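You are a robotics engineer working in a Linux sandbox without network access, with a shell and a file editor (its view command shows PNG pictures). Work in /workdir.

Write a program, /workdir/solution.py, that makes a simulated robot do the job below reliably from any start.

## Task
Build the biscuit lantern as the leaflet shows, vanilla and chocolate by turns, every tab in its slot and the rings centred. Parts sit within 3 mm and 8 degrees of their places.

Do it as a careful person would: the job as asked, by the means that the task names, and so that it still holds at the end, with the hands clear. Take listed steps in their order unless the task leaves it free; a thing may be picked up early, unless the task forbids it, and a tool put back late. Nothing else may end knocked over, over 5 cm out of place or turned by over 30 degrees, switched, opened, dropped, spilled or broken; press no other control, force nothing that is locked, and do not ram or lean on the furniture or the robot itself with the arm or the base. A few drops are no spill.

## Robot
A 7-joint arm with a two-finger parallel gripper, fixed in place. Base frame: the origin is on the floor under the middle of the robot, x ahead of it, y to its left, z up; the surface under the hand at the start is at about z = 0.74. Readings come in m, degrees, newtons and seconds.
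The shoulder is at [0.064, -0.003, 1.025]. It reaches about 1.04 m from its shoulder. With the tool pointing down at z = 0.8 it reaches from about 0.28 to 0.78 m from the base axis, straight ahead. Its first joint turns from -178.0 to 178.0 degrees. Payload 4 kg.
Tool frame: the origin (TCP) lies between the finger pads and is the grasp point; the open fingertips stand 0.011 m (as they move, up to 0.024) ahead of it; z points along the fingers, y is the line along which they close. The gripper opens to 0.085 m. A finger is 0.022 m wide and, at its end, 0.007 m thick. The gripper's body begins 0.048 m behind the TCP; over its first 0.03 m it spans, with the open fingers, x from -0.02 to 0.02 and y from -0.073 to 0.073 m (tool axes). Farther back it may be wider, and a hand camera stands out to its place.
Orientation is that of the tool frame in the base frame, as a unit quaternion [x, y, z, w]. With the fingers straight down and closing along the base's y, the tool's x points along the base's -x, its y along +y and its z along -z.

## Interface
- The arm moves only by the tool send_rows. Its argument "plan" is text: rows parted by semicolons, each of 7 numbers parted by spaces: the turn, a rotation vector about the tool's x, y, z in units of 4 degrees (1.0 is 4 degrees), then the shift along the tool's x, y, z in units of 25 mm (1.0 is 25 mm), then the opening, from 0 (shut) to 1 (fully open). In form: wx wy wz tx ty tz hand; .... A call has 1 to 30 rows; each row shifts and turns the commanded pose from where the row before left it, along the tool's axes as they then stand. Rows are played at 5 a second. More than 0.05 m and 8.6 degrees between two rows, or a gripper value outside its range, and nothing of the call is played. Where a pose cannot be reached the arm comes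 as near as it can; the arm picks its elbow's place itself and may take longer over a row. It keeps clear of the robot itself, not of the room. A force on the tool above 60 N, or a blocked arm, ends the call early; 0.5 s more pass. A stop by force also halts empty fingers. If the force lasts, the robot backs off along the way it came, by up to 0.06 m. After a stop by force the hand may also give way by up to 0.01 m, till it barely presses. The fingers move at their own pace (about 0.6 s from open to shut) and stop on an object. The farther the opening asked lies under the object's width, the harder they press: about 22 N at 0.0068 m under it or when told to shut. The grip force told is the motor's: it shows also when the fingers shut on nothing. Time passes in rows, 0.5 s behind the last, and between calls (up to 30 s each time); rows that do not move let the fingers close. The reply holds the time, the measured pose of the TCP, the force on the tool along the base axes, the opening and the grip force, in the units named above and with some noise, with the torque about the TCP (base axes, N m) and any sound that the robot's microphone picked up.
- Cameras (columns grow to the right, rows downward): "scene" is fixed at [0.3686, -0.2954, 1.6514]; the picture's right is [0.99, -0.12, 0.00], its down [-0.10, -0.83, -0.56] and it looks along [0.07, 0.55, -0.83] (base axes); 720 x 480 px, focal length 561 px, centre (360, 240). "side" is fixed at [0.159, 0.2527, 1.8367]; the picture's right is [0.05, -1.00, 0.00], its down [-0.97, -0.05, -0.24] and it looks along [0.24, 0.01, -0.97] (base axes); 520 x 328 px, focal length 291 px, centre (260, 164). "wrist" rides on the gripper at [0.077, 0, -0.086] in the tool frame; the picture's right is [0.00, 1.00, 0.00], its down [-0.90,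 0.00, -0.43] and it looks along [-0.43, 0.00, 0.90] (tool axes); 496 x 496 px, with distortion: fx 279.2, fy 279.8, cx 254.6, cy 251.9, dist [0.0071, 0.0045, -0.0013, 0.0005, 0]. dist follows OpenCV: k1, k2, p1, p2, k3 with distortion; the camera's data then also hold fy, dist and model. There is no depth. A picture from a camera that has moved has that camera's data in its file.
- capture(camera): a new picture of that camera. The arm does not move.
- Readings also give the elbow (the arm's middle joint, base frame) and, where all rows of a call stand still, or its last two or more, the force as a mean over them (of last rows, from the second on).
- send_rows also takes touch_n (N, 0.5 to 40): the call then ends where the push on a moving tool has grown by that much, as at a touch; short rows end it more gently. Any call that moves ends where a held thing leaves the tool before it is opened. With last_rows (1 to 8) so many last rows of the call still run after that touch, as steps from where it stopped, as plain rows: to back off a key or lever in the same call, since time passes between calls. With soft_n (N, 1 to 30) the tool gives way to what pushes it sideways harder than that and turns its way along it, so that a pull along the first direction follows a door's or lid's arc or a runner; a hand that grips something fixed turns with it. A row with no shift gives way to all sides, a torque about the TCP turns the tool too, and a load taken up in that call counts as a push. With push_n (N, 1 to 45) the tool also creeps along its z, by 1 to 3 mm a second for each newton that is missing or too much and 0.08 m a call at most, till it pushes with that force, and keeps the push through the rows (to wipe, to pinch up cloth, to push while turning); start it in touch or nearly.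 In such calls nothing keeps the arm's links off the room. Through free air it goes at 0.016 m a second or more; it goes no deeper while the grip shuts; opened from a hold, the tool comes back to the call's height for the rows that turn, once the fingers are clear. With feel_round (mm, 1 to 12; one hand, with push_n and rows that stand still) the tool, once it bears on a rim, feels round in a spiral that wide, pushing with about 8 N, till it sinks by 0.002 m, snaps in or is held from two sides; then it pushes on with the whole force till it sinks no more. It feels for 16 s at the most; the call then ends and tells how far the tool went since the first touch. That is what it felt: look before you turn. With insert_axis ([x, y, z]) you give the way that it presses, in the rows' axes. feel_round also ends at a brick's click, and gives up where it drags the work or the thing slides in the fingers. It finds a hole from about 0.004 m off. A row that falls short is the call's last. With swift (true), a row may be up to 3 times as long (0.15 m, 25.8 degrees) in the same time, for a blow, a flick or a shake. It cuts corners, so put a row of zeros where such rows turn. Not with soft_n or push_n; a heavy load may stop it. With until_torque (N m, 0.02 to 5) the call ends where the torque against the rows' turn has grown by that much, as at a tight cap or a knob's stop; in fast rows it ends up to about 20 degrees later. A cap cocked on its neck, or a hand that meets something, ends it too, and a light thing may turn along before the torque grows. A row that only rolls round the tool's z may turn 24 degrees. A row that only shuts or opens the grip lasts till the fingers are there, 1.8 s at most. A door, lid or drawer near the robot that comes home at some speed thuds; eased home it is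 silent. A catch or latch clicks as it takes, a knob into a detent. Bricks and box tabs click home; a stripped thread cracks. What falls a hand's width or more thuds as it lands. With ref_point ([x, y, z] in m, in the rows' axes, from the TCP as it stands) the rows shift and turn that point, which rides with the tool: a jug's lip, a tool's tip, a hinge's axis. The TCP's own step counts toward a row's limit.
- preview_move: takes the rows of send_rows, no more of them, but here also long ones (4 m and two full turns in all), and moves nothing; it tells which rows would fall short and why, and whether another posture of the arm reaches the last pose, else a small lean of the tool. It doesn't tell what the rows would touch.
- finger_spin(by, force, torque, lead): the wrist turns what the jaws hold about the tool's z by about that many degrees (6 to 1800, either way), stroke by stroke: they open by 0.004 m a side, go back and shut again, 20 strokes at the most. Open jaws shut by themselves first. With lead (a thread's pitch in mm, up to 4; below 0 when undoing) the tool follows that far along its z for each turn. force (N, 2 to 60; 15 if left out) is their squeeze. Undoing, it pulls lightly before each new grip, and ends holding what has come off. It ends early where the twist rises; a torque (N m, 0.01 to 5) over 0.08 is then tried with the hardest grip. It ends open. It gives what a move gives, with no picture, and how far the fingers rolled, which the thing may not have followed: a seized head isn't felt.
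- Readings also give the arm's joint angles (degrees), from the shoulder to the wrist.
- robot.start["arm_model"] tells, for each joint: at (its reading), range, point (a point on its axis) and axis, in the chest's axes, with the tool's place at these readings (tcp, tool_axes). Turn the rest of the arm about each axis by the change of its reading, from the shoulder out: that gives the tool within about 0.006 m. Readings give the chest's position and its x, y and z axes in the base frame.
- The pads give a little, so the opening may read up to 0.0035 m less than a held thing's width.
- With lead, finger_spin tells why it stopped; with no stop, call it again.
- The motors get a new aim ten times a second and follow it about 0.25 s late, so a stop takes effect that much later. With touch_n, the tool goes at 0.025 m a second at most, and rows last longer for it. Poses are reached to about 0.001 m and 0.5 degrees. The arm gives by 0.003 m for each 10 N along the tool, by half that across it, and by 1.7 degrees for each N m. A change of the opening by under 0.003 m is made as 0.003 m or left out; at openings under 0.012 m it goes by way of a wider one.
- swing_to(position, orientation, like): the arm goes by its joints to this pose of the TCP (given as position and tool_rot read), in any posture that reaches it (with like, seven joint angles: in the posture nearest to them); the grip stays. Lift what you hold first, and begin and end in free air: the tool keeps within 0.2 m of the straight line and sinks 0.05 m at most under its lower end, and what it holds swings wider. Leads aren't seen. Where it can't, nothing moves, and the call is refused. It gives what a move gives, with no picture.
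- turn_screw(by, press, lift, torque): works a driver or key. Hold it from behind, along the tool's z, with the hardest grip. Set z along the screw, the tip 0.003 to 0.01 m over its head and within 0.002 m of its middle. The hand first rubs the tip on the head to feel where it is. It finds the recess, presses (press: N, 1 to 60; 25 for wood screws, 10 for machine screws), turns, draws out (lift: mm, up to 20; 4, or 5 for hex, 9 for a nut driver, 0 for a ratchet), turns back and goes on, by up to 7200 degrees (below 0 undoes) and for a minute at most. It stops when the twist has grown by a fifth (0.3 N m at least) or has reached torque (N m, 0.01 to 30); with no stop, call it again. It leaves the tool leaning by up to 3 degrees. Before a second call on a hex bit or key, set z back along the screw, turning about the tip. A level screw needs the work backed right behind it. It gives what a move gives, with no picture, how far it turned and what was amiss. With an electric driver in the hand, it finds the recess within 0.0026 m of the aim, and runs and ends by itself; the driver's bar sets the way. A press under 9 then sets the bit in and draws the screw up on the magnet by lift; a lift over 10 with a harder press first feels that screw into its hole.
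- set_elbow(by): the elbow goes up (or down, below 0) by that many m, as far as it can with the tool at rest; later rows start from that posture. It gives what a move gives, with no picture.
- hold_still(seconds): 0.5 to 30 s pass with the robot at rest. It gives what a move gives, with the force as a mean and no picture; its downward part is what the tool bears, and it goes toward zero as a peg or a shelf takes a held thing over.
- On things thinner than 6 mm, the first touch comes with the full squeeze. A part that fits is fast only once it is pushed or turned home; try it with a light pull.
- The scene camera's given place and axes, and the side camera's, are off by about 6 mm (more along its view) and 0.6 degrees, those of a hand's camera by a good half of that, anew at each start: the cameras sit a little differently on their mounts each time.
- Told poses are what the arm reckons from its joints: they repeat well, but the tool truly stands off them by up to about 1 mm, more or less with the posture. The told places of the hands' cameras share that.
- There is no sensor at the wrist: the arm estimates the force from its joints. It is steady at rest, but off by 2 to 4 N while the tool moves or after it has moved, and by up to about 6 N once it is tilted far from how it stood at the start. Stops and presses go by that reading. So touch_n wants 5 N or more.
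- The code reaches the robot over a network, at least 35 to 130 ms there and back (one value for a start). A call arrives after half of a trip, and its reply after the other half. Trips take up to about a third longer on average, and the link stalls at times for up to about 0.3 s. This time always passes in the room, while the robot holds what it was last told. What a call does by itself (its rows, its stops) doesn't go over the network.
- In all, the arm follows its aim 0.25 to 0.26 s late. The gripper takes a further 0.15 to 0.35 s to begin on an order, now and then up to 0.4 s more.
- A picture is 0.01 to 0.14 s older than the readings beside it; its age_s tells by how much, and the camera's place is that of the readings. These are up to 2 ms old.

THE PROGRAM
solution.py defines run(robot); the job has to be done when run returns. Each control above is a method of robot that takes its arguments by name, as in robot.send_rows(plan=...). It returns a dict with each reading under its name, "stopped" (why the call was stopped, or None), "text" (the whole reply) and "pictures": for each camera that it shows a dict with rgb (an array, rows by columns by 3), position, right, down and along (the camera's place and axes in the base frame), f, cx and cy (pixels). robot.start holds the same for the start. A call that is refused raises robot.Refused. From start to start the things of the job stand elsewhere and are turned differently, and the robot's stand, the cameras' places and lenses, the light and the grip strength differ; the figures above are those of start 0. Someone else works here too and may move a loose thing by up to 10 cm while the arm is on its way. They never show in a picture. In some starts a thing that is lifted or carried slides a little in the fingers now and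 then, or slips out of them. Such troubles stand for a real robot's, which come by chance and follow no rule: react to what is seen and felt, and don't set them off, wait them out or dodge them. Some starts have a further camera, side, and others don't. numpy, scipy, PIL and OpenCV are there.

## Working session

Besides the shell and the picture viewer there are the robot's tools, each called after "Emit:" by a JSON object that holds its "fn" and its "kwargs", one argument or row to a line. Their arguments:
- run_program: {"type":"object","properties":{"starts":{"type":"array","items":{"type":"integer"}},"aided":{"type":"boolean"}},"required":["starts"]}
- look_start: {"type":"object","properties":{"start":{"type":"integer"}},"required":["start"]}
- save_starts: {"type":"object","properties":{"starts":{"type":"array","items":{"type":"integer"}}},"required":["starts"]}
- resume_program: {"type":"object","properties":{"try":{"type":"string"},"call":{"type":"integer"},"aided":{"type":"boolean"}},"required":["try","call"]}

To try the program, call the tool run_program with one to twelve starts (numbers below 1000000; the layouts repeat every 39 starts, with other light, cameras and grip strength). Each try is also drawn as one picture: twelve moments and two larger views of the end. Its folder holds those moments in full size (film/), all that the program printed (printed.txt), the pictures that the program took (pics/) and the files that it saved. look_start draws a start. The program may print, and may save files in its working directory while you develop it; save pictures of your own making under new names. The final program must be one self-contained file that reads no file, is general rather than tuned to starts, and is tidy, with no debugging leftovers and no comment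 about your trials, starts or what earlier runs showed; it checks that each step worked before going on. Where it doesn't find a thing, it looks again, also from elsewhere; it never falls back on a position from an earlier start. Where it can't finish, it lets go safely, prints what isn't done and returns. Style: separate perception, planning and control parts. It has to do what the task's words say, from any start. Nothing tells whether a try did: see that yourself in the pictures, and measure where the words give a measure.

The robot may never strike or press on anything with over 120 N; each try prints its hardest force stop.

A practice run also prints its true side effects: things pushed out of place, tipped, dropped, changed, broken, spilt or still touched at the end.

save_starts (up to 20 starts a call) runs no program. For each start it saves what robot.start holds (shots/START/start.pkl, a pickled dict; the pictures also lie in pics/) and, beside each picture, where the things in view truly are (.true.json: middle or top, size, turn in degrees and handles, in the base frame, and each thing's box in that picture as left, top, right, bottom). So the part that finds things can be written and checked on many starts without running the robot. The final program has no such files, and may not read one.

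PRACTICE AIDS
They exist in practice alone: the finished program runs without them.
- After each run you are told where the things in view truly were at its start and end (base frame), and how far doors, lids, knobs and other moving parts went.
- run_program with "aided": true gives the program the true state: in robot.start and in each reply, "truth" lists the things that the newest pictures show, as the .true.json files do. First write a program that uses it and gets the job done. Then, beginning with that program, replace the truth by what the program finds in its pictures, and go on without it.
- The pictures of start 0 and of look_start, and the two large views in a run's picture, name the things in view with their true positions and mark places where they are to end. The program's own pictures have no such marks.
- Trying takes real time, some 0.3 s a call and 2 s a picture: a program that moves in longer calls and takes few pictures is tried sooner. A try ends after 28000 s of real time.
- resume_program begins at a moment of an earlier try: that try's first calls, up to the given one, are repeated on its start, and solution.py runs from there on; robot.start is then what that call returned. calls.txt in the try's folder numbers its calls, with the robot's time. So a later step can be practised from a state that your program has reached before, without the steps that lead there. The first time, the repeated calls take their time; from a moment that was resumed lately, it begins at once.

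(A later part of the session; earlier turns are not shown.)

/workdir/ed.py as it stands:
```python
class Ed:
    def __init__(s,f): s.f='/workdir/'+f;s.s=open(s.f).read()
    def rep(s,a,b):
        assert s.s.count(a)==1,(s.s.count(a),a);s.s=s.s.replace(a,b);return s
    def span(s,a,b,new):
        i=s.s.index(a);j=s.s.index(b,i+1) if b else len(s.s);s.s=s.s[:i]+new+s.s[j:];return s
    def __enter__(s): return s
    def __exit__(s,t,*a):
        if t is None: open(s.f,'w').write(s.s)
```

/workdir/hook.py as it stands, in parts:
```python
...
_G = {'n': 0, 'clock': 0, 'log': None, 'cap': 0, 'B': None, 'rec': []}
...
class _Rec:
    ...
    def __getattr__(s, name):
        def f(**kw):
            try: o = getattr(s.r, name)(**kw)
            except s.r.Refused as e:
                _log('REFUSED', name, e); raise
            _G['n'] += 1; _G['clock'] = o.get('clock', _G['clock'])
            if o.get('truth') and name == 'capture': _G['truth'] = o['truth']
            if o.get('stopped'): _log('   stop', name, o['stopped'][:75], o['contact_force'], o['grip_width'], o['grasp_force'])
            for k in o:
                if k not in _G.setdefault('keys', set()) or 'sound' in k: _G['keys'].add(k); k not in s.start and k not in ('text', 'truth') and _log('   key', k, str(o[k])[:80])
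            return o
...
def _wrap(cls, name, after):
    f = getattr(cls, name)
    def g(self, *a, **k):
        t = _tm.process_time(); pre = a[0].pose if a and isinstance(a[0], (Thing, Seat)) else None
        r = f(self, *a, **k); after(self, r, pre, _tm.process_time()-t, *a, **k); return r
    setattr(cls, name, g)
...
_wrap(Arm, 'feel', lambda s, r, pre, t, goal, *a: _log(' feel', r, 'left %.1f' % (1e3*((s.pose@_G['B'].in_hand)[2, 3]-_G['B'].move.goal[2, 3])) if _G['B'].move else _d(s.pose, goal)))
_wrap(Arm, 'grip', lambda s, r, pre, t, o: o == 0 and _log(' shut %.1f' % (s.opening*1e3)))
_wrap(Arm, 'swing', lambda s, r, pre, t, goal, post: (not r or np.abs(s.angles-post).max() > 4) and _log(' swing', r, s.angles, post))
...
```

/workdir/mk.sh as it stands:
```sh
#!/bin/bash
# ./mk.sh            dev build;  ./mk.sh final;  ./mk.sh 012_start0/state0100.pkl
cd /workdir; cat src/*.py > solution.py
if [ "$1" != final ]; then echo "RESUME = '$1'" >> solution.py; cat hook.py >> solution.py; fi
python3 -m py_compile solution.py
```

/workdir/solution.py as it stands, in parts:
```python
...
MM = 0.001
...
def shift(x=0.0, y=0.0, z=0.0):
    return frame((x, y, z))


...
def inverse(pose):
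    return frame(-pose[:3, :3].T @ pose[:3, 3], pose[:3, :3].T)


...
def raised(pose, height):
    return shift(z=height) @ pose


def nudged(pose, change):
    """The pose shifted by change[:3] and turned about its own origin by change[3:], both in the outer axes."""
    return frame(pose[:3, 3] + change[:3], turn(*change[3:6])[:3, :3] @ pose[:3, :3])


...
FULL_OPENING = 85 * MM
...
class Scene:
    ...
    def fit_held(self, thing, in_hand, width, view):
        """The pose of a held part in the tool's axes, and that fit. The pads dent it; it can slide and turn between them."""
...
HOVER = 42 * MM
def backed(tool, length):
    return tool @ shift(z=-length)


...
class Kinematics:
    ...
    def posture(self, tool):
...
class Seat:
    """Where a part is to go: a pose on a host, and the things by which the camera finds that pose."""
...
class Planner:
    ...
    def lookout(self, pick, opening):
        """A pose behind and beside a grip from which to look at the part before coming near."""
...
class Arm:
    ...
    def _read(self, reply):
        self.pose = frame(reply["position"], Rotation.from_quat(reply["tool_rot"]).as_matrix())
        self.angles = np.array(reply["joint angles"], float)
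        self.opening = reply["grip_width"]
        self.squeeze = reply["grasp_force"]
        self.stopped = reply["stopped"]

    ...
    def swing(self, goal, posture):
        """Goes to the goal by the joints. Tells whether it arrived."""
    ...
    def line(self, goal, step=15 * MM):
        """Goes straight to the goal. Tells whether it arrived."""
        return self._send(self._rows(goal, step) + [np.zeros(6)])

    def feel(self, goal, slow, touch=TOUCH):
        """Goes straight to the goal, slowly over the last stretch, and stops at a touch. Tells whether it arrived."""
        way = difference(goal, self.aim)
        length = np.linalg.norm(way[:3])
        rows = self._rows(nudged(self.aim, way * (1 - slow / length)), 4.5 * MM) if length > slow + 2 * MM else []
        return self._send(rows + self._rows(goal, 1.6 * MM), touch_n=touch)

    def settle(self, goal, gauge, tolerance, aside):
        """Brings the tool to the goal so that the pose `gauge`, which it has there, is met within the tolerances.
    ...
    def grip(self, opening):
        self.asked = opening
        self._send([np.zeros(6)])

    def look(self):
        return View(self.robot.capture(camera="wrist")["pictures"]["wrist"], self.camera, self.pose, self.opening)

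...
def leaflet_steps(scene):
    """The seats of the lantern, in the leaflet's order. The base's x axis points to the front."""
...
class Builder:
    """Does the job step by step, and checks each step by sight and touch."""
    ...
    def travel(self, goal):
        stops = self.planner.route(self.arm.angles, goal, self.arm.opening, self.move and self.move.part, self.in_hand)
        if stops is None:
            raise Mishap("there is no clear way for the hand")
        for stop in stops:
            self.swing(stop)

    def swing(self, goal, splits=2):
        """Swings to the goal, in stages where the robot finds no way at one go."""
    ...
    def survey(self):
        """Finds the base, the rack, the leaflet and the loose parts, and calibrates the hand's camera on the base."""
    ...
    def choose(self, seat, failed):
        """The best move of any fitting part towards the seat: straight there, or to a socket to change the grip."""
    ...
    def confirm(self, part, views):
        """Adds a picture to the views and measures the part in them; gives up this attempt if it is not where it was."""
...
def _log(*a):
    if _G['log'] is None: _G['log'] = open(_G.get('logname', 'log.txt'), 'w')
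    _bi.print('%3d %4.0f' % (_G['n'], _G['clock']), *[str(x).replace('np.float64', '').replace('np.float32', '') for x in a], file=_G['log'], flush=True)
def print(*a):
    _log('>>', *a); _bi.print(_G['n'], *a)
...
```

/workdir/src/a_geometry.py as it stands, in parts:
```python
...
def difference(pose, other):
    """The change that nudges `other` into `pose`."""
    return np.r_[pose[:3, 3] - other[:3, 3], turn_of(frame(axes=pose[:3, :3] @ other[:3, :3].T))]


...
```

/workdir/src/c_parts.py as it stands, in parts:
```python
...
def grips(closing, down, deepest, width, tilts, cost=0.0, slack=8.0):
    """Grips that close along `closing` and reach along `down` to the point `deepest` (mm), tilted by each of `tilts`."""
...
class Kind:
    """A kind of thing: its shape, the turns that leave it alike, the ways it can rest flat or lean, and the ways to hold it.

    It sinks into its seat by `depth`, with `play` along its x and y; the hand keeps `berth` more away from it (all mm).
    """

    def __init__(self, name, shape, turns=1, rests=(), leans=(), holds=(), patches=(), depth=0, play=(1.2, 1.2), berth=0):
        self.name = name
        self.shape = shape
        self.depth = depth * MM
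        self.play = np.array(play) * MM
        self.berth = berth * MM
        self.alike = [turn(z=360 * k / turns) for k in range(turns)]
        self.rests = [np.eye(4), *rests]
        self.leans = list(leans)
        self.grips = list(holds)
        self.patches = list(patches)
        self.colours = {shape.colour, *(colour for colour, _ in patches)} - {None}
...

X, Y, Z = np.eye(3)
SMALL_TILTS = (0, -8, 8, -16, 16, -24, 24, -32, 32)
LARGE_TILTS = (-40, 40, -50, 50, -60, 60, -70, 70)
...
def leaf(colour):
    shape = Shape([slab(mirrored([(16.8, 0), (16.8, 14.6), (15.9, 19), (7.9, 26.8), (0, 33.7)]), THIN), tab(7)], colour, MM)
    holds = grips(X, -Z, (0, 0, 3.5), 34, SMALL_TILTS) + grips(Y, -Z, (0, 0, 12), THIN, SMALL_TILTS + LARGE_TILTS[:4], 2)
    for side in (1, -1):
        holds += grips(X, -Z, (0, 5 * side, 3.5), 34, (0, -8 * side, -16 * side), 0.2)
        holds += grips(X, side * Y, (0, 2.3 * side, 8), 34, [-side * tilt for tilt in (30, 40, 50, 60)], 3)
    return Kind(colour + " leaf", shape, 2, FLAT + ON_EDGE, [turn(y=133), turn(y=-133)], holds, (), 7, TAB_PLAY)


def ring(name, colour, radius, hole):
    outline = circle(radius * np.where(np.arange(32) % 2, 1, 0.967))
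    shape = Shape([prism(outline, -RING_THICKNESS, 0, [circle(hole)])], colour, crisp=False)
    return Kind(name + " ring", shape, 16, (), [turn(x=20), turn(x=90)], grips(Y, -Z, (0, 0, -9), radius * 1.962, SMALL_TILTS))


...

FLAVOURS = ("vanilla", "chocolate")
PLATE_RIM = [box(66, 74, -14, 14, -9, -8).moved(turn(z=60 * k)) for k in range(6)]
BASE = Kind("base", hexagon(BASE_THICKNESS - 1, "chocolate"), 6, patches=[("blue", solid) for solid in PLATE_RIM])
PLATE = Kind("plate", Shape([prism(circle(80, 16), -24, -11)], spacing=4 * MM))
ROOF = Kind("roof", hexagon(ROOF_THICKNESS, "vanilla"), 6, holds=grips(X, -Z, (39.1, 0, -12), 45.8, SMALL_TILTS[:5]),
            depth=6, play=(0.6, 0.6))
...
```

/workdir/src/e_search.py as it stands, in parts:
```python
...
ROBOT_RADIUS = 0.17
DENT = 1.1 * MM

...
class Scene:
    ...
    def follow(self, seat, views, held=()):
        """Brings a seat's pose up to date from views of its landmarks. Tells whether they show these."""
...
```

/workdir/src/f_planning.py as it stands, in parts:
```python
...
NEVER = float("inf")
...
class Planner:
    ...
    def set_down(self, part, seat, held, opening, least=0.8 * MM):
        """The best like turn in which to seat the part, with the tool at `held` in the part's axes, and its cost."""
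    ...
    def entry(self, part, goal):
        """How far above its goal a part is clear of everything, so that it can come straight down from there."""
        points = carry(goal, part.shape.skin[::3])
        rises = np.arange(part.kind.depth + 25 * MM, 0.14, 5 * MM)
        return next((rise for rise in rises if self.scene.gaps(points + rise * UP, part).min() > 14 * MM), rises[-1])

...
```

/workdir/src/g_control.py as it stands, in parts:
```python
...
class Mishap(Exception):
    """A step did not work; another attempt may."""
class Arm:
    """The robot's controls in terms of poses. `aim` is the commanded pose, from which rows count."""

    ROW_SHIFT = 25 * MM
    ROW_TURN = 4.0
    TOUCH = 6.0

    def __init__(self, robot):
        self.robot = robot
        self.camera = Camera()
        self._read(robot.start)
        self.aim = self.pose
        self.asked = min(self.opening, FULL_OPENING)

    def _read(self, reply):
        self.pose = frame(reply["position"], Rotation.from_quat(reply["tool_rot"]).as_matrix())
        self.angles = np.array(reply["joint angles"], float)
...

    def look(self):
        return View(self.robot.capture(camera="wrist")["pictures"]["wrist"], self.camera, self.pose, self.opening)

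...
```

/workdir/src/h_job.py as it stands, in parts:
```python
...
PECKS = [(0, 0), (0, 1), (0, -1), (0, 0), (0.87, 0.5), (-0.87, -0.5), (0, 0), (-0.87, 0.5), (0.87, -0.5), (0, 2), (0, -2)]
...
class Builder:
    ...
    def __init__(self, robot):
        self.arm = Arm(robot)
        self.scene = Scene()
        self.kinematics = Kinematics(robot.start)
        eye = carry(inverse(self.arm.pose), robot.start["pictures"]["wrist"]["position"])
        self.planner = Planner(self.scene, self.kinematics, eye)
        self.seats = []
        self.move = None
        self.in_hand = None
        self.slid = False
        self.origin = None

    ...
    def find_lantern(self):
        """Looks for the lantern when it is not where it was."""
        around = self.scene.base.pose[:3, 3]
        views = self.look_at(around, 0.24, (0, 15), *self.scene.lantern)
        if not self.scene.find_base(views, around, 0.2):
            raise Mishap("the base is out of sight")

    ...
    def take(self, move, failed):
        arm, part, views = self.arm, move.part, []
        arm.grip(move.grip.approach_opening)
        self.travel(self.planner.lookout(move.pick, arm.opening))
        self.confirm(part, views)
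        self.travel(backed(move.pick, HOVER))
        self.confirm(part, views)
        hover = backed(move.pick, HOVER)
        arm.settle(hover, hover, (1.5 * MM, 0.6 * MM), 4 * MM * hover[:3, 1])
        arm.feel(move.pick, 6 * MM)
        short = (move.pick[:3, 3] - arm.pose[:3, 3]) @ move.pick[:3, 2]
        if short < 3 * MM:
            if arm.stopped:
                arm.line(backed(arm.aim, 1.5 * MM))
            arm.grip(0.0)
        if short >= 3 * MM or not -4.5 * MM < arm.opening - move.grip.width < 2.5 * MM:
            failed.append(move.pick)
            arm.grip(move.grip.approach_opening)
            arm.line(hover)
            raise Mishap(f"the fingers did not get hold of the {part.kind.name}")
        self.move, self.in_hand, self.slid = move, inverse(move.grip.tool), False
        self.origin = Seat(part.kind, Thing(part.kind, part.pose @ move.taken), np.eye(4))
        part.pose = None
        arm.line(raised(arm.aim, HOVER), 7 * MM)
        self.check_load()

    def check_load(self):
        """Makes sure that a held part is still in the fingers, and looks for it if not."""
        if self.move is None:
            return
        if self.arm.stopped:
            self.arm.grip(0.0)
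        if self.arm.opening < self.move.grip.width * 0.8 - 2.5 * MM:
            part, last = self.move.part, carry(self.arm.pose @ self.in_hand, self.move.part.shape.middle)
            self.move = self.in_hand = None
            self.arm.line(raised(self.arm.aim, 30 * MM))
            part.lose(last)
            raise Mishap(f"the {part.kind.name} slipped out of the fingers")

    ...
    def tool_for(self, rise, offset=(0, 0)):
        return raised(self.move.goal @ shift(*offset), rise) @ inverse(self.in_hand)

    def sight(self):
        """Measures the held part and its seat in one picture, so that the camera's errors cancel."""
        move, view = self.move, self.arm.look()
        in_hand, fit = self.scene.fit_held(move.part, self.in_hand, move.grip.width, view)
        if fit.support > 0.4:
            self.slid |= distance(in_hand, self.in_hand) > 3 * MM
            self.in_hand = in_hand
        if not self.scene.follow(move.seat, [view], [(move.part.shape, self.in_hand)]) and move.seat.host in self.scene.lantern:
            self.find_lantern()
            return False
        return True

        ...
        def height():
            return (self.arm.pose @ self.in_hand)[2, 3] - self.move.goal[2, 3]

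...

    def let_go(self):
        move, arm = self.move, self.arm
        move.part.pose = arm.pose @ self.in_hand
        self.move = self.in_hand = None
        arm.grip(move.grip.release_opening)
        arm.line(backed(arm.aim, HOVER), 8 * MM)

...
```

```bash
cd /workdir && ./mk.sh && cat >> solution.py <<'E'
def build(self):
    self.survey(); self.seats = leaflet_steps(self.scene); arm = self.arm; S = self.scene; R = arm.robot
    def trial(W, gap, depth):
        a = min(W+gap*MM, FULL_OPENING); arm.asked = W-depth*MM
        arm._read(R.send_rows(plan='0 0 0 0 0 0 %.5f; 0 0 0 0 0 0 %.5f' % (a/FULL_OPENING, arm.asked/FULL_OPENING)))
        return '%.1f/%.1f' % ((arm.opening-W)*1e3, arm.squeeze)
    def stats(W, gap, depths, n):
        for d in depths: _log('  W %.1f gap %s depth %.1f:' % (W*1e3, gap, d), ' '.join(trial(W, gap, d) for _ in range(n)))
    def goto(k):
        seat = self.seats[k]
        if k > 7: seat = Seat(seat.kind, S.base, shift(z=.02))
        for _ in range(3):
            try:
                move = self.choose(seat, []); part = move.part; views = []
                arm.grip(move.grip.approach_opening)
                self.travel(self.planner.lookout(move.pick, arm.opening)); self.confirm(part, views)
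                self.travel(backed(move.pick, HOVER)); self.confirm(part, views); break
            except Mishap as m: print(m)
        hover = backed(move.pick, HOVER)
        arm.settle(hover, hover, (1.5 * MM, 0.6 * MM), 4 * MM * hover[:3, 1]); arm.feel(move.pick, 6 * MM)
        return move
    def leave(move): arm.grip(move.grip.approach_opening); arm.line(backed(move.pick, HOVER))
    def lift(move, W, depth, least):
        for _ in range(8):
            r = trial(W, 6, depth)
            if arm.squeeze >= least: break
        here = arm.aim; _log('  LIFT', r); arm.look(); arm.line(raised(here, HOVER), 7*MM); arm.look(); _log('   up', arm.opening, arm.squeeze)
        for g in (raised(nudged(here, [0, 0, 0, 0, 0, 25]), .12), raised(here, HOVER)):
            arm.swing(g, self.kinematics.posture(g)); v = arm.look(); _log('   swung', arm.opening, arm.squeeze)
            S.fit_held(move.part, inverse(move.grip.tool), W, v)
        arm.feel(here, 6*MM); _log('   down', arm.opening, arm.squeeze)
    me = _os.getcwd().split('start')[-1]
    if me == '4':
        m = goto(0)
        for gap in (3.2, 6, 12): stats(36.4*MM, gap, (0.5, 0.8, 1.1, 1.4), 7)
        leave(m)
        m = goto(9); stats(70.3*MM, 6, (0.3, 0.6, 0.9), 7); lift(m, 70.3*MM, 1.0, 2); leave(m)
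    if me == '43':
        m = goto(1); stats(6.5*MM, 6, (0.5, 0.9, 1.3, 1.7), 8); stats(6.5*MM, 3.2, (0.9, 1.3), 8); lift(m, 6.5*MM, 1.2, 3); leave(m)
        m = goto(13); stats(33.9*MM, 6, (0.3, 0.6, 0.9), 8); lift(m, 33.9*MM, 0.9, 1.8); leave(m)
        m = goto(10); stats(m.grip.width, 6, (0, 0.5, 1, 1.5), 3); leave(m)
    if me == '3':
        m = goto(7); stats(45.5*MM, 6, (0.5, 1, 1.5, 2), 6); lift(m, 45.5*MM, 1.2, 2.5); lift(m, 45.5*MM, 2, 5); leave(m)
        m = goto(11); stats(m.grip.width, 6, (0, 0.5, 1, 1.5), 3); leave(m)
        m = goto(8); stats(81*MM, 6, (0.3, 0.6, 0.9), 7); lift(m, 81*MM, 1.0, 2); leave(m)
Builder.build = build
E
```

```text
(no output)
```

Emit:
{"fn": "run_program", "kwargs": {
  "starts": [4,43,3],
  "aided": true
}}

```text
start 4: the program ran to its end; ended at 345 s after 177 calls; force stops 0; side effects: none; picture: runs/015_start4/film.png
truly, at the start (base frame, m): vanilla window biscuit middle [0.553, -0.083, 0.799], turned -89.0 degrees; chocolate leaf biscuit middle [0.418, -0.086, 0.775], turned -89.0 degrees; chocolate window biscuit middle [0.488, -0.085, 0.799], turned -89.0 degrees; vanilla leaf biscuit middle [0.358, -0.087, 0.775], turned -89.0 degrees; vanilla window biscuit middle [0.555, -0.168, 0.799], turned -89.0 degrees; chocolate leaf biscuit middle [0.42, -0.171, 0.775], turned -89.0 degrees; chocolate window biscuit middle [0.49, -0.17, 0.799], turned -89.0 degrees; vanilla leaf biscuit middle [0.36, -0.172, 0.775], turned -89.0 degrees; vanilla window biscuit middle [0.557, -0.253, 0.799], turned -89.0 degrees; chocolate leaf biscuit middle [0.422, -0.256, 0.775], turned -89.0 degrees; chocolate window biscuit middle [0.492, -0.255, 0.799], turned -89.0 degrees; vanilla leaf biscuit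 middle [0.362, -0.257, 0.775], turned -89.0 degrees; battery candle middle [0.315, -0.078, 0.774], turned -41.0 degrees; roof biscuit middle [0.367, 0.357, 0.757], turned -92.0 degrees; largest ring biscuit middle [0.537, 0.309, 0.755], turned -7.0 degrees; large ring biscuit middle [0.615, 0.43, 0.755], turned -175.0 degrees
truly, at the end (base frame, m): vanilla window biscuit middle [0.553, -0.083, 0.799], turned -89.0 degrees; chocolate leaf biscuit middle [0.418, -0.086, 0.775], turned -89.0 degrees; chocolate window biscuit middle [0.488, -0.085, 0.799], turned -89.0 degrees; vanilla leaf biscuit middle [0.358, -0.087, 0.775], turned -89.0 degrees; chocolate leaf biscuit middle [0.42, -0.171, 0.775], turned -89.0 degrees; chocolate window biscuit middle [0.49, -0.17, 0.799], turned -89.0 degrees; vanilla leaf biscuit middle [0.36, -0.172, 0.775], turned -89.0 degrees; vanilla window biscuit middle [0.557, -0.253, 0.799], turned -89.0 degrees; chocolate leaf biscuit middle [0.422, -0.256, 0.775], turned -89.0 degrees; chocolate window biscuit middle [0.492, -0.255, 0.799], turned -89.0 degrees; vanilla leaf biscuit middle [0.362, -0.257, 0.775], turned -89.0 degrees; battery candle middle [0.315, -0.078, 0.774], turned -41.0 degrees; roof biscuit middle [0.367, 0.357, 0.757], turned -92.0 degrees; largest ring biscuit middle [0.537, 0.309, 0.755], turned -7.0 degrees; large ring biscuit middle [0.615, 0.43, 0.755], turned -175.0 degrees; middling ring biscuit middle [0.441, 0.492, 0.755], turned -116.0 degrees

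start 43: the program ran to its end; ended at 323 s after 171 calls; force stops 0; side effects: none; picture: runs/015_start43/film.png
truly, at the start (base frame, m): vanilla window biscuit middle [0.553, -0.084, 0.799], turned -89.0 degrees; chocolate leaf biscuit middle [0.418, -0.086, 0.775], turned -89.0 degrees; chocolate window biscuit middle [0.488, -0.085, 0.799], turned -89.0 degrees; vanilla leaf biscuit middle [0.358, -0.088, 0.775], turned -89.0 degrees; vanilla window biscuit middle [0.555, -0.169, 0.799], turned -89.0 degrees; chocolate leaf biscuit middle [0.42, -0.171, 0.775], turned -89.0 degrees; chocolate window biscuit middle [0.49, -0.17, 0.799], turned -89.0 degrees; vanilla leaf biscuit middle [0.36, -0.172, 0.775], turned -89.0 degrees; vanilla window biscuit middle [0.557, -0.254, 0.799], turned -89.0 degrees; chocolate leaf biscuit middle [0.422, -0.256, 0.775], turned -89.0 degrees; chocolate window biscuit middle [0.492, -0.255, 0.799], turned -89.0 degrees; vanilla leaf biscuit middle [0.362, -0.257, 0.775], turned -89.0 degrees; battery candle middle [0.315, -0.078, 0.774], turned -41.0 degrees; roof biscuit middle [0.368, 0.357, 0.757], turned -92.0 degrees; largest ring biscuit middle [0.537, 0.309, 0.755], turned -7.0 degrees; large ring biscuit middle [0.615, 0.429, 0.755], turned -175.0 degrees
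truly, at the end (base frame, m): vanilla window biscuit middle [0.553, -0.084, 0.799], turned -89.0 degrees; chocolate leaf biscuit middle [0.418, -0.086, 0.775], turned -89.0 degrees; chocolate window biscuit middle [0.488, -0.085, 0.799], turned -89.0 degrees; vanilla leaf biscuit middle [0.358, -0.088, 0.775], turned -89.0 degrees; vanilla window biscuit middle [0.555, -0.169, 0.799], turned -89.0 degrees; chocolate leaf biscuit middle [0.42, -0.171, 0.775], turned -89.0 degrees; chocolate window biscuit middle [0.49, -0.17, 0.799], turned -89.0 degrees; vanilla leaf biscuit middle [0.36, -0.172, 0.775], turned -89.0 degrees; vanilla window biscuit middle [0.557, -0.254, 0.799], turned -89.0 degrees; chocolate leaf biscuit middle [0.422, -0.257, 0.775], turned -88.0 degrees; chocolate window biscuit middle [0.492, -0.255, 0.799], turned -89.0 degrees; vanilla leaf biscuit middle [0.362, -0.257, 0.775], turned -89.0 degrees; battery candle middle [0.315, -0.078, 0.774], turned -41.0 degrees; roof biscuit middle [0.368, 0.357, 0.757], turned -92.0 degrees; largest ring biscuit middle [0.537, 0.309, 0.755], turned -7.0 degrees; large ring biscuit middle [0.615, 0.429, 0.755], turned -175.0 degrees
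106 the chocolate leaf has moved

start 3: the program ran to its end; ended at 299 s after 163 calls; force stops 0; side effects: none; picture: runs/015_start3/film.png
truly, at the start (base frame, m): vanilla window biscuit middle [0.555, 0.336, 0.799], turned -45.0 degrees; chocolate leaf biscuit middle [0.46, 0.24, 0.775], turned -45.0 degrees; chocolate window biscuit middle [0.509, 0.29, 0.799], turned -45.0 degrees; vanilla leaf biscuit middle [0.417, 0.198, 0.775], turned -45.0 degrees; vanilla window biscuit middle [0.615, 0.276, 0.799], turned -45.0 degrees; chocolate leaf biscuit middle [0.52, 0.18, 0.775], turned -45.0 degrees; chocolate window biscuit middle [0.569, 0.23, 0.799], turned -45.0 degrees; vanilla leaf biscuit middle [0.477, 0.138, 0.775], turned -45.0 degrees; vanilla window biscuit middle [0.675, 0.216, 0.799], turned -45.0 degrees; chocolate leaf biscuit middle [0.58, 0.12, 0.775], turned -45.0 degrees; chocolate window biscuit middle [0.629, 0.17, 0.799], turned -45.0 degrees; vanilla leaf biscuit middle [0.537, 0.078, 0.775], turned -45.0 degrees; battery candle middle [0.518, 0.025, 0.774], turned -86.0 degrees; roof biscuit middle [0.064, 0.502, 0.757], turned 30.0 degrees; largest ring biscuit middle [0.294, 0.6, 0.755], turned -102.0 degrees; large ring biscuit middle [0.186, 0.772, 0.753], turned -71.0 degrees
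truly, at the end (base frame, m): vanilla window biscuit middle [0.555, 0.336, 0.799], turned -45.0 degrees; chocolate leaf biscuit middle [0.46, 0.24, 0.775], turned -45.0 degrees; chocolate window biscuit middle [0.509, 0.29, 0.799], turned -45.0 degrees; vanilla leaf biscuit middle [0.417, 0.198, 0.775], turned -45.0 degrees; vanilla window biscuit middle [0.615, 0.276, 0.799], turned -45.0 degrees; chocolate leaf biscuit middle [0.52, 0.18, 0.775], turned -45.0 degrees; chocolate window biscuit middle [0.569, 0.23, 0.799], turned -45.0 degrees; vanilla leaf biscuit middle [0.477, 0.138, 0.775], turned -45.0 degrees; vanilla window biscuit middle [0.675, 0.216, 0.799], turned -45.0 degrees; chocolate leaf biscuit middle [0.58, 0.12, 0.775], turned -45.0 degrees; chocolate window biscuit middle [0.629, 0.17, 0.799], turned -45.0 degrees; vanilla leaf biscuit middle [0.537, 0.078, 0.775], turned -45.0 degrees; battery candle middle [0.518, 0.025, 0.774], turned -86.0 degrees; roof biscuit middle [0.063, 0.502, 0.757], turned 30.0 degrees; largest ring biscuit middle [0.294, 0.599, 0.755], turned -102.0 degrees; large ring biscuit middle [0.186, 0.773, 0.753], turned -71.0 degrees
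```

```bash
cd /workdir; for s in 4 43 3; do echo == $s; grep -v "track\|route\|settle\|find\|base\|calib\|rack" runs/015_start$s/log.txt | cut -c1-170; done
```

```text
== 4
  1    0    key taken 
  3    2    key joints allow a turn about the tool's z of [360.0, -40.0]
  4    3    key mean force [-0.23, 0.44, -2.38]
 36   86 CHOOSE candle [314.6 -78.6 749.3] y112.1 t0.0 w36 cost 2.1 lean 8/8 [132  10  25  24] [114 -15  28 -99]  4.6s
 43  126  feel True [0.6 0.0 0.3 -0.0 0.1 0.1]
 50  136   W 36.4 gap 3.2 depth 0.5: 0.0/0.6 0.0/0.2 0.0/0.6 0.0/0.1 0.0/0.0 0.0/2.0 0.0/0.1
 57  146   W 36.4 gap 3.2 depth 0.8: 0.0/2.0 0.0/0.4 0.0/0.3 0.0/1.8 0.0/0.6 0.0/2.3 0.0/2.4
 64  157   W 36.4 gap 3.2 depth 1.1: 0.0/2.9 0.0/3.1 0.0/3.3 0.0/4.1 0.0/3.5 0.0/3.9 0.0/2.8
 71  167   W 36.4 gap 3.2 depth 1.4: 0.0/3.0 0.0/3.0 0.0/2.7 0.0/3.2 0.0/3.6 0.0/2.7 0.0/2.8
 78  179   W 36.4 gap 6 depth 0.5: 0.0/0.6 0.0/0.4 0.0/0.1 0.0/0.4 0.0/0.5 0.0/1.8 0.0/0.6
 85  190   W 36.4 gap 6 depth 0.8: 0.0/0.4 0.0/2.9 0.0/2.3 0.0/1.0 0.0/0.6 0.0/0.1 0.0/3.0
 92  202   W 36.4 gap 6 depth 1.1: 0.0/4.1 0.0/3.7 0.0/3.7 0.0/3.6 0.0/3.6 0.0/4.2 0.0/4.1
 99  214   W 36.4 gap 6 depth 1.4: 0.0/3.4 0.0/3.6 0.0/3.6 0.0/3.6 0.0/4.0 0.0/4.1 0.0/2.9
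106  226   W 36.4 gap 12 depth 0.5: 0.0/0.7 0.0/0.1 0.0/0.1 0.0/0.3 0.0/0.2 0.0/0.0 0.0/1.6
113  239   W 36.4 gap 12 depth 0.8: 0.0/0.3 0.0/3.3 0.0/0.2 0.0/2.6 0.0/0.6 0.0/0.1 0.0/2.6
120  251   W 36.4 gap 12 depth 1.1: 0.0/3.6 0.0/4.2 0.0/3.2 0.0/2.4 0.0/3.1 0.0/3.4 0.0/3.7
127  263   W 36.4 gap 12 depth 1.4: 0.0/3.6 0.0/3.5 0.0/4.0 0.0/3.8 0.0/3.9 0.0/3.8 0.0/3.9
129  266 CHOOSE large ring [614.  429.2 760.1] y117.9 t0.0 w70 cost 0.6 lean 0/0 [34  0 74 12] [110   0  33 -13]  1.2s
137  280  feel True [-0.0 -0.7 0.3 -0.0 0.1 -0.2]
144  292   W 70.3 gap 6 depth 0.3: -0.3/0.0 -0.3/0.0 -0.3/0.0 -0.3/0.1 -0.3/0.0 -0.3/0.0 -0.3/0.1
151  304   W 70.3 gap 6 depth 0.6: -0.3/0.0 -0.3/0.0 -0.3/0.0 0.0/0.1 -0.3/0.1 -0.3/0.0 -0.3/0.0
158  316   W 70.3 gap 6 depth 0.9: -1.1/0.0 -0.6/0.1 -1.1/0.0 -1.1/0.0 -1.1/0.0 -1.1/0.2 -0.6/0.1
166  330   LIFT -1.1/0.1
169  332    up 0.0692 0.0
171  334    swung 0.0692 0.0
171  334  held 0.27/0.26 [-2.8 0.2 3.6 -0.1 9.0 0.1] dent 1.2 0.5s T[ -0.5  -2.5 116.1] y3 t0
173  337    swung 0.0692 0.1
173  337  held 0.29/0.30 [-5.3 -0.1 4.2 0.1 -15.2 0.1] dent 1.2 0.5s T[-4.4 -6.1 37.6] y1 t0
174  341  feel True [0.3 -0.1 -0.1 -0.1 0.2 0.2]
174  341    down 0.0692 0.0
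177  345 END real 419 cpu 41
== 43
  1    0    key taken 
  3    3    key joints allow a turn about the tool's z of [50.0, -360.0]
  4    4    key mean force [-0.08, -0.32, 0.18]
 36   77 CHOOSE vanilla window [552.9 -84.1 761.9] y-88.9 t0.0 w7 cost 0.0 lean 0/0 [ 92   0  49 100] [116   0  37  74]  0.3s
 43  118  feel True [0.3 -0.1 0.1 -0.1 0.2 -0.0]
 51  131   W 6.5 gap 6 depth 0.5: -0.0/2.1 0.2/0.0 -0.0/1.9 0.2/0.0 -0.0/2.4 0.2/0.0 -0.0/2.9 -0.0/0.0
 59  145   W 6.5 gap 6 depth 0.9: -0.0/0.0 -0.0/3.5 -0.0/4.3 -0.0/0.2 -0.0/2.7 -0.0/0.0 -0.0/2.9 -0.0/3.5
 67  158   W 6.5 gap 6 depth 1.3: -0.0/4.4 -0.0/2.2 -0.0/3.8 -0.0/4.6 -0.0/4.4 -0.0/4.9 -0.0/3.9 -0.0/4.6
 75  172   W 6.5 gap 6 depth 1.7: -0.0/4.3 -0.0/3.9 -0.0/4.5 -0.0/4.5 -0.0/4.7 -0.0/4.2 -0.0/4.2 -0.0/4.9
 83  184   W 6.5 gap 3.2 depth 0.9: -0.0/0.5 -0.0/3.6 -0.0/4.4 -0.0/0.0 -0.0/2.7 -0.0/3.9 -0.0/0.2 -0.0/2.9
 84  185    stop send_rows stopped in row 2: the held thing left the tool; the commanded pose is now t [-0.8, -1.1, 0.6] 0.0065 3.1
 84  185    key stopped in row 2 the held thing left the tool; the commanded pose is now the measured one
 89  193    stop send_rows stopped in row 2: the held thing left the tool; the commanded pose is now t [-0.9, -1.1, 0.7] 0.0065 3.1
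 91  196   W 6.5 gap 3.2 depth 1.3: -0.0/3.1 -0.0/22.7 6.7/0.0 -0.0/4.6 6.7/0.1 -0.0/3.1 -0.0/23.0 -0.0/23.1
 92  198   LIFT -0.0/23.4
 95  200    up 0.0065 22.6
 97  202    swung 0.0065 22.9
 97  202  held 0.93/0.90 [0.4 -0.5 -0.2 0.1 0.1 0.0] dent 0.2 0.0s T[ 0.8 -0.9 -0.1] y0 t0
 99  204    swung 0.0065 23.3
 99  204  held 0.89/0.91 [0.3 -0.0 -0.2 0.0 0.2 -0.1] dent 0.2 0.0s T[ 0.2 -0.4 -0.9] y0 t0
100  208  feel True [0.1 0.3 -0.0 0.2 -0.2 0.1]
100  208    down 0.0065 23.1
102  210 CHOOSE chocolate leaf [ 419.6 -171.7  761.9] y-88.9 t0.0 w34 cost 0.6 lean 0/0 [114   0  30  26] [ 109    0   36 -103]  0.7s
106  218 >> the chocolate leaf has moved
106  218 CHOOSE chocolate leaf [ 421.3 -256.7  761.9] y-88.9 t0.0 w34 cost 0.6 lean 0/0 [106   0  35  36] [ 109    0   36 -103]  0.7s
113  227  feel True [0.2 0.2 -0.2 0.0 -0.2 -0.3]
121  240   W 33.9 gap 6 depth 0.3: 0.2/0.2 0.2/0.0 0.2/0.1 0.2/0.0 0.2/0.1 0.2/0.0 0.2/0.0 0.2/0.1
129  253   W 33.9 gap 6 depth 0.6: 0.2/1.5 0.2/0.7 0.2/0.8 0.2/0.2 0.2/2.0 0.2/0.9 0.2/1.9 0.2/0.8
137  266   W 33.9 gap 6 depth 0.9: 0.2/2.3 -0.3/2.8 -0.3/1.9 0.2/2.2 0.2/2.4 0.2/2.1 0.2/2.3 0.2/2.7
138  268   LIFT 0.2/2.9
141  270    up 0.0341 2.3
143  272    swung 0.0341 2.7
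143  272  held 0.72/0.72 [-0.6 0.0 0.3 -0.1 -1.1 0.0] dent 0.6 0.4s T[ 0.6 -0.7 -0.6] y1 t0
145  275    swung 0.0341 2.8
145  275  held 0.68/0.69 [-0.8 0.5 0.2 -0.3 -0.6 0.2] dent 0.9 0.5s T[ 0.4 -0.6 -0.3] y1 t0
146  279  feel True [0.4 -0.1 0.6 0.1 0.1 -0.1]
146  279    down 0.0341 2.7
148  281 CHOOSE middle ring [440.9 491.5 760.4] y86.9 t0.0 w57 cost 0.7 lean 0/0 [  64    0   57 -122] [110   0  33 -13]  1.6s
156  300  feel True [-0.2 -0.4 0.2 0.0 0.0 0.2]
159  304   W 56.5 gap 6 depth 0.0: -0.1/0.1 0.4/0.1 0.4/0.0
162  309   W 56.5 gap 6 depth 0.5: 0.4/0.1 0.4/0.1 0.4/0.1
165  314   W 56.5 gap 6 depth 1.0: -0.6/0.3 -0.6/0.1 -0.6/0.0
168  319   W 56.5 gap 6 depth 1.5: -0.6/1.6 -0.8/2.0 -0.6/0.5
171  323 END real 421 cpu 39
== 3
  1    0    key taken 
  3    3    key joints allow a turn about the tool's z of [340.0, -70.0]
  4    4    key mean force [2.12, 0.7, 1.12]
 33   75  swing True [ 33.4  48.   -4.1  76.2 -18.7  71.2 131.8] [ 35.69  47.68   0.    76.47 -21.55  71.85 134.  ]
 36   76 CHOOSE roof [ 63.3 502.2 763.7] y-0.1 t0.0 w46 cost 0.6 lean 0/0 [94  0 40  4] [ 101    0   48 -101]  0.5s
 43  116  feel True [-0.2 0.2 0.2 -0.2 0.0 0.1]
 49  126   W 45.5 gap 6 depth 0.5: -0.3/0.5 0.0/0.1 0.0/0.0 0.0/0.0 0.0/0.1 0.0/0.0
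 55  136   W 45.5 gap 6 depth 1.0: -0.3/2.4 -0.3/0.9 -0.3/2.0 -0.3/0.3 -0.3/2.2 -0.3/0.4
 61  146   W 45.5 gap 6 depth 1.5: -1.5/29.5 -0.3/3.4 -0.3/3.3 -0.3/3.2 -0.3/2.8 -0.3/3.2
 67  156   W 45.5 gap 6 depth 2.0: -0.3/3.3 -0.3/3.5 -0.3/3.3 -0.8/12.0 -0.8/3.3 -0.3/3.8
 68  158   LIFT -0.3/3.0
 71  160    up 0.0452 3.3
 73  162    swung 0.0452 2.8
 73  162  held 0.92/0.93 [-0.2 -0.8 0.4 -0.2 0.0 -0.0] dent 0.2 0.0s T[-0.5 -0.9 -0.1] y-30 t0
 75  164    swung 0.0452 3.2
 75  164  held 0.92/0.93 [-0.6 -0.6 0.1 -0.3 0.3 -0.0] dent 0.2 0.0s T[-0.6 -0.8  0.2] y-30 t0
 76  167  feel True [-0.0 0.3 0.4 0.2 0.0 0.1]
 76  167    down 0.0452 2.9
 82  178   LIFT -0.8/5.4
 85  180    up 0.0447 5.5
 87  183    swung 0.0447 5.6
 87  183  held 0.92/0.92 [-0.4 -0.9 0.6 -0.2 -0.3 -0.1] dent 0.4 0.0s T[-1.  -0.3 -0.4] y30 t0
 89  185    swung 0.0447 6.0
 89  185  held 0.93/0.93 [-0.2 -0.9 0.3 -0.1 0.0 -0.1] dent 0.4 0.0s T[-0.8 -0.7 -0. ] y-30 t0
 90  188  feel True [0.2 0.3 0.7 -0.0 -0.2 0.3]
 90  188    down 0.0447 5.6
 92  190 CHOOSE small ring [-43.6 582.1 760.4] y162.0 t0.0 w43 cost 1.1 lean 0/0 [73 28 56 43] [97  0 41 56]  2.7s
100  204  feel True [0.0 0.2 0.0 -0.0 -0.1 -0.1]
103  208   W 43.2 gap 6 depth 0.0: 0.3/0.1 0.3/0.0 -0.4/0.0
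106  213   W 43.2 gap 6 depth 0.5: -0.4/0.1 -0.4/0.1 -0.4/0.1
109  218   W 43.2 gap 6 depth 1.0: -0.7/1.1 -0.7/0.5 -0.7/0.0
112  223   W 43.2 gap 6 depth 1.5: -0.7/2.2 -0.7/1.4 -0.7/2.0
114  226 CHOOSE largest ring [294.2 599.9 760.8] y-57.2 t0.0 w80 cost 1.2 lean 0/0 [57  0 60 54] [ 97   0  40 -11]  1.9s
123  239  feel True [0.1 -0.0 -0.7 0.0 0.3 -0.2]
130  250   W 81.0 gap 6 depth 0.3: 0.3/0.0 0.3/0.1 0.3/0.1 0.3/0.1 0.3/0.1 0.3/0.0 0.3/0.0
137  261   W 81.0 gap 6 depth 0.6: -0.5/0.0 -0.5/0.0 -0.5/0.1 -0.5/0.1 -0.5/0.1 -0.5/0.1 -0.5/0.0
144  272   W 81.0 gap 6 depth 0.9: -0.5/0.2 -0.5/0.1 -0.5/0.1 -0.5/0.0 -0.5/0.2 -0.5/0.1 -0.5/0.1
152  285   LIFT -1.0/0.0
155  287    up 0.08 0.0
157  289    swung 0.08 0.1
157  289  held 0.42/0.43 [4.5 -0.2 6.4 0.0 5.7 0.0] dent 1.2 0.5s T[ -4.4   3.  113.7] y2 t0
159  292    swung 0.08 0.1
159  292  held 0.45/0.46 [-1.8 0.2 8.9 0.0 -6.2 -0.0] dent 1.1 0.5s T[ 0.8 -1.2 32.7] y-0 t0
160  296  feel True [-0.3 0.3 -0.6 -0.1 -0.1 -0.1]
160  296    down 0.08 0.0
163  299 END real 401 cpu 39
```

```bash
cd /workdir && export OMP_NUM_THREADS=1 && cat > /tmp/e.py <<'E'
import sys; sys.path.insert(0,'/workdir')
from ed import Ed
with Ed('src/g_control.py') as e:
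    e.rep('''    TOUCH = 6.0
''','''    TOUCH = 6.0
    BITE = 1.15 * MM
    LIGHT = (2.0, 7.0)
''')
    e.rep('''    def look(self):''','''    def pinch(self, width, wide):
        """Takes a soft thing of about this width lightly enough not to dent it. Tells whether the pads press.

        The jaws make no small steps, so each try starts from the opening `wide`.
        """
        opening = width * 1.025 - self.BITE
        for _ in range(12):
            self.grip(opening)
            if self.LIGHT[0] <= self.squeeze <= self.LIGHT[1] or opening < width - 6 * MM:
                break
            opening = opening + 0.4 * MM if self.squeeze > self.LIGHT[1] else min(opening - 0.2 * MM, self.opening - self.BITE)
            opening = max(opening, 4 * MM)
            self.grip(wide)
        return self.squeeze >= self.LIGHT[0]

    def look(self):''')
with Ed('src/c_parts.py') as e:
    e.rep('''    It sinks into its seat by `depth`, with `play` along its x and y; the hand keeps `berth` more away from it (all mm).
    """

    def __init__(self, name, shape, turns=1, rests=(), leans=(), holds=(), patches=(), depth=0, play=(1.2, 1.2), berth=0):
        self.name = name
''','''    It sinks into its seat by `depth`, with `play` along its x and y; the hand keeps `berth` more away from it (all mm).
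    """

    def __init__(self, name, shape, turns=1, rests=(), leans=(), holds=(), patches=(), depth=0, play=(1.2, 1.2), berth=0):
        self.name = name
        self.soft = shape.colour in FLAVOURS
''')
    e.rep('FLAVOURS = ("vanilla", "chocolate")\n','')
    e.rep('X, Y, Z = np.eye(3)\n','FLAVOURS = ("vanilla", "chocolate")\nX, Y, Z = np.eye(3)\n')
    e.rep("grips(X, -Z, (0, 0, 3.5), 34, SMALL_TILTS)","grips(X, -Z, (0, 0, 6), 34, SMALL_TILTS)")
    e.rep("grips(X, -Z, (0, 5 * side, 3.5), 34,","grips(X, -Z, (0, 5 * side, 6), 34,")
    e.rep("grips(Y, -Z, (0, 0, -9), radius * 1.962, SMALL_TILTS)","grips(Y, -Z, (0, 0, -8.5), radius * 1.96, SMALL_TILTS)")
    e.rep("(39.1, 0, -12), 45.8,","(39.1, 0, -11.5), 45.5,")
with Ed('src/e_search.py') as e:
    e.rep('DENT = 1.1 * MM','DENT = 0.3 * MM')
with Ed('src/h_job.py') as e:
    e.rep('        self.slid = False\n        self.origin = None','        self.origin = None')
    e.rep('''            arm.grip(0.0)
        if short >= 3 * MM or not -4.5 * MM < arm.opening - move.grip.width < 2.5 * MM:
''','''            if part.kind.soft:
                arm.pinch(move.grip.width, move.grip.release_opening)
            else:
                arm.grip(0.0)
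        if short >= 3 * MM or not self.holds(move.grip):
''')
    e.rep("self.move, self.in_hand, self.slid = move, inverse(move.grip.tool), False","self.move, self.in_hand = move, inverse(move.grip.tool)")
    e.rep('''    def check_load(self):''','''    def holds(self, grip):
        return self.arm.squeeze > 0.5 and abs(self.arm.opening - grip.width) < 2.5 * MM + grip.width * 0.04

    def check_load(self):''')
    e.rep('''            self.arm.grip(0.0)
        if self.arm.opening < self.move.grip.width * 0.8 - 2.5 * MM:
''','''            self.arm.grip(self.arm.asked)
        if not self.holds(self.move.grip):
''')
    e.span('    def sight(self):','    def let_go(self):','''    def height(self):
        """How far the held part is above its seat."""
        return (self.arm.pose @ self.in_hand)[2, 3] - self.move.goal[2, 3]

    def sight(self, with_seat):
        """Measures the held part, and its seat in the same picture so that the camera's errors cancel."""
        move, view = self.move, self.arm.look()
        in_hand, fit = self.scene.fit_held(move.part, self.in_hand, move.grip.width, view)
        if fit.support > 0.4:
            self.in_hand = in_hand
        held = [(move.part.shape, self.in_hand)]
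        if with_seat and not self.scene.follow(move.seat, [view], held) and move.seat.host in self.scene.lantern:
            self.find_lantern()
            return False
        return True

    def approach(self):
        """Carries the part to just above its seat. The roof would hide its seat from there, so it halts to one side."""
        move = self.move
        aside = shift(-80 * MM if move.part.kind is ROOF else 0)
        for _ in range(3):
            rise = self.planner.entry(move.part, move.seat.pose)
            self.travel(self.tool_for(rise) @ aside)
            before = self.tool_for(0)
            seen = self.sight(True)
            change = difference(self.tool_for(0), before)
            if seen and np.linalg.norm(change[:3]) < 5 * MM and np.linalg.norm(change[3:]) < 5:
                self.arm.line(self.tool_for(rise))
                self.arm.feel(self.tool_for(move.part.kind.depth + 3 * MM), 0.0)
                self.check_load()
                return
            move.set_down, cost = self.planner.set_down(move.part, move.seat, inverse(self.in_hand), move.grip.release_opening, -MM)
            if cost == NEVER:
                break
        raise Mishap(f"the {move.part.kind.name} cannot be seated as it is held")

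    def insert(self):
        """Lowers the part gently into its seat; where it lands on a rim, lifts it and tries a little to one side.

        A lightly held part slides in the fingers before the arm feels it, so the camera tells how low it got.
        """
        arm, kind, goal = self.arm, self.move.part.kind, self.move.goal
        outward = goal[:3, 1] * np.sign(goal[:3, 1] @ (goal[:3, 3] - self.scene.base.middle) + MM)
        aside = 4 * MM * (outward if len(kind.alike) == 2 else np.array([1.0, 1.0, 0.0]))
        for peck in PECKS:
            if peck == (0, 0) and not self.sight(kind is not ROOF):
                return False
            above = self.tool_for(kind.depth + 3 * MM, kind.play * peck)
            arm.settle(above, above @ self.in_hand, kind.play * 0.4, aside)
            self.check_load()
            arm.feel(raised(arm.aim, -0.5 * MM - self.height()), 0.04)
            self.check_load()
            if kind.depth:
                self.sight(False)
            if self.height() < 3.5 * MM:
                return True
            arm.line(raised(arm.aim, max(kind.depth - self.height(), 0) + 3 * MM), 5 * MM)
            self.check_load()
        return False

''')
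with Ed('hook.py') as e:
    e.rep("_wrap(Arm, 'grip', lambda s, r, pre, t, o: o == 0 and _log(' shut %.1f' % (s.opening*1e3)))",
"""_wrap(Arm, 'grip', lambda s, r, pre, t, o: _G.setdefault('g', []).append('%.1f>%.1f/%.1f' % (o*1e3, s.opening*1e3, s.squeeze)) or o == 0 and _log(' shut', _G.pop('g')[-1]))
_pinch = Arm.pinch
def _pinch2(self, *a):
    _G['g'] = []; r = _pinch(self, *a); _log(' pinch', *_G['g'][::2]); return r
Arm.pinch = _pinch2
_cl = Builder.check_load
def _cl2(self):
    if self.move and abs(self.arm.squeeze-_G.get('sq', 0)) > 1.5: _G['sq'] = self.arm.squeeze; _log('   load %.1f/%.1f' % (self.arm.opening*1e3, self.arm.squeeze))
    _cl(self)
Builder.check_load = _cl2""")
    e.rep("k not in s.start and k not in ('text', 'truth')","k not in s.start and k not in ('text', 'truth', 'taken', 'mean force') and 'allow' not in k")
E
python3 /tmp/e.py && ./mk.sh
```

```text
(no output)
```

Emit:
{"fn": "run_program", "kwargs": {
  "starts": [4,3],
  "aided": true
}}

```text
start 4: the program ran to its end; ended at 942 s after 538 calls; force stops 0; side effects: none; picture: runs/016_start4/film.png
truly, at the start (base frame, m): vanilla window biscuit middle [0.553, -0.083, 0.799], turned -89.0 degrees; chocolate leaf biscuit middle [0.418, -0.086, 0.775], turned -89.0 degrees; chocolate window biscuit middle [0.488, -0.085, 0.799], turned -89.0 degrees; vanilla leaf biscuit middle [0.358, -0.087, 0.775], turned -89.0 degrees; vanilla window biscuit middle [0.555, -0.168, 0.799], turned -89.0 degrees; chocolate leaf biscuit middle [0.42, -0.171, 0.775], turned -89.0 degrees; chocolate window biscuit middle [0.49, -0.17, 0.799], turned -89.0 degrees; vanilla leaf biscuit middle [0.36, -0.172, 0.775], turned -89.0 degrees; vanilla window biscuit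 middle [0.557, -0.253, 0.799], turned -89.0 degrees; chocolate leaf biscuit middle [0.422, -0.256, 0.775], turned -89.0 degrees; chocolate window biscuit middle [0.492, -0.255, 0.799], turned -89.0 degrees; vanilla leaf biscuit middle [0.362, -0.257, 0.775], turned -89.0 degrees; battery candle middle [0.315, -0.078, 0.774], turned -41.0 degrees; roof biscuit middle [0.367, 0.357, 0.757], turned -92.0 degrees; largest ring biscuit middle [0.537, 0.309, 0.755], turned -7.0 degrees; large ring biscuit middle [0.615, 0.43, 0.755], turned -175.0 degrees
truly, at the end (base frame, m): vanilla window biscuit middle [0.422, 0.101, 0.801], turned -90.0 degrees; chocolate leaf biscuit middle [0.495, 0.142, 0.871], turned -30.0 degrees; chocolate window biscuit middle [0.446, 0.059, 0.801], turned 150.0 degrees; vanilla leaf biscuit middle [0.446, 0.142, 0.871], turned 30.0 degrees; chocolate leaf biscuit middle [0.422, 0.1, 0.871], turned -91.0 degrees; chocolate window biscuit middle [0.518, 0.1, 0.801], turned -90.0 degrees; vanilla leaf biscuit middle [0.517, 0.099, 0.871], turned -90.0 degrees; vanilla window biscuit middle [0.494, 0.142, 0.801], turned 150.0 degrees; chocolate leaf biscuit middle [0.494, 0.058, 0.871], turned -151.0 degrees; chocolate window biscuit middle [0.446, 0.142, 0.801], turned -150.0 degrees; vanilla leaf biscuit middle [0.446, 0.059, 0.871], turned -30.0 degrees; battery candle middle [0.47, 0.099, 0.776], turned -161.0 degrees; roof biscuit middle [0.47, 0.1, 0.851], turned -150.0 degrees; largest ring biscuit middle [0.471, 0.1, 0.863], turned -68.0 degrees; large ring biscuit middle [0.47, 0.1, 0.874], turned -158.0 degrees; middling ring biscuit middle [0.469, 0.1, 0.885], turned 157.0 degrees
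208 Trying again: the roof was not where it was seen.

start 3: the program ran to its end; ended at 1275 s after 745 calls; force stops 0; side effects: none; picture: runs/016_start3/film.png
truly, at the start (base frame, m): vanilla window biscuit middle [0.555, 0.336, 0.799], turned -45.0 degrees; chocolate leaf biscuit middle [0.46, 0.24, 0.775], turned -45.0 degrees; chocolate window biscuit middle [0.509, 0.29, 0.799], turned -45.0 degrees; vanilla leaf biscuit middle [0.417, 0.198, 0.775], turned -45.0 degrees; vanilla window biscuit middle [0.615, 0.276, 0.799], turned -45.0 degrees; chocolate leaf biscuit middle [0.52, 0.18, 0.775], turned -45.0 degrees; chocolate window biscuit middle [0.569, 0.23, 0.799], turned -45.0 degrees; vanilla leaf biscuit middle [0.477, 0.138, 0.775], turned -45.0 degrees; vanilla window biscuit middle [0.675, 0.216, 0.799], turned -45.0 degrees; chocolate leaf biscuit middle [0.58, 0.12, 0.775], turned -45.0 degrees; chocolate window biscuit middle [0.629, 0.17, 0.799], turned -45.0 degrees; vanilla leaf biscuit middle [0.537, 0.078, 0.775], turned -45.0 degrees; battery candle middle [0.518, 0.025, 0.774], turned -86.0 degrees; roof biscuit middle [0.064, 0.502, 0.757], turned 30.0 degrees; largest ring biscuit middle [0.294, 0.6, 0.755], turned -102.0 degrees; large ring biscuit middle [0.186, 0.772, 0.753], turned -71.0 degrees
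truly, at the end (base frame, m): vanilla window biscuit middle [0.299, 0.369, 0.801], turned -45.0 degrees; chocolate leaf biscuit middle [0.3, 0.37, 0.871], turned -46.0 degrees; chocolate window biscuit middle [0.345, 0.357, 0.801], turned -165.0 degrees; vanilla leaf biscuit middle [0.346, 0.357, 0.871], turned 15.0 degrees; vanilla window biscuit middle [0.379, 0.391, 0.801], turned -105.0 degrees; chocolate leaf biscuit middle [0.38, 0.391, 0.871], turned -105.0 degrees; chocolate window biscuit middle [0.367, 0.438, 0.801], turned 135.0 degrees; vanilla leaf biscuit middle [0.288, 0.417, 0.871], turned -105.0 degrees; vanilla window biscuit middle [0.32, 0.45, 0.801], turned -165.0 degrees; chocolate leaf biscuit middle [0.321, 0.451, 0.871], turned 15.0 degrees; chocolate window biscuit middle [0.286, 0.416, 0.801], turned -105.0 degrees; vanilla leaf biscuit middle [0.367, 0.438, 0.871], turned -45.0 degrees; battery candle middle [0.333, 0.402, 0.776], turned 54.0 degrees; roof biscuit middle [0.333, 0.404, 0.851], turned 15.0 degrees; largest ring biscuit middle [0.334, 0.405, 0.863], turned -157.0 degrees; large ring biscuit middle [0.334, 0.405, 0.874], turned 0.0 degrees
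459 Trying again: the chocolate leaf has moved.
464 Trying again: the chocolate leaf was not where it was seen.
499 Trying again: the arm was stopped on its way.
499 Trying again: there is no way to take the chocolate leaf.
567 Trying again: the arm was stopped on its way.
580 Trying again: the arm was stopped on its way.
593 Trying again: the arm was stopped on its way.
606 Trying again: the arm was stopped on its way.
699 Trying again: the finial does not go into its seat.
704 Trying again: there is no way to take the finial.
720 Trying again: the arm was stopped on its way.
733 Trying again: the arm was stopped on its way.
737 Trying again: there is no way to take the finial.
737 Not done: the finial could not be put in its place. Not in place: finial.
```

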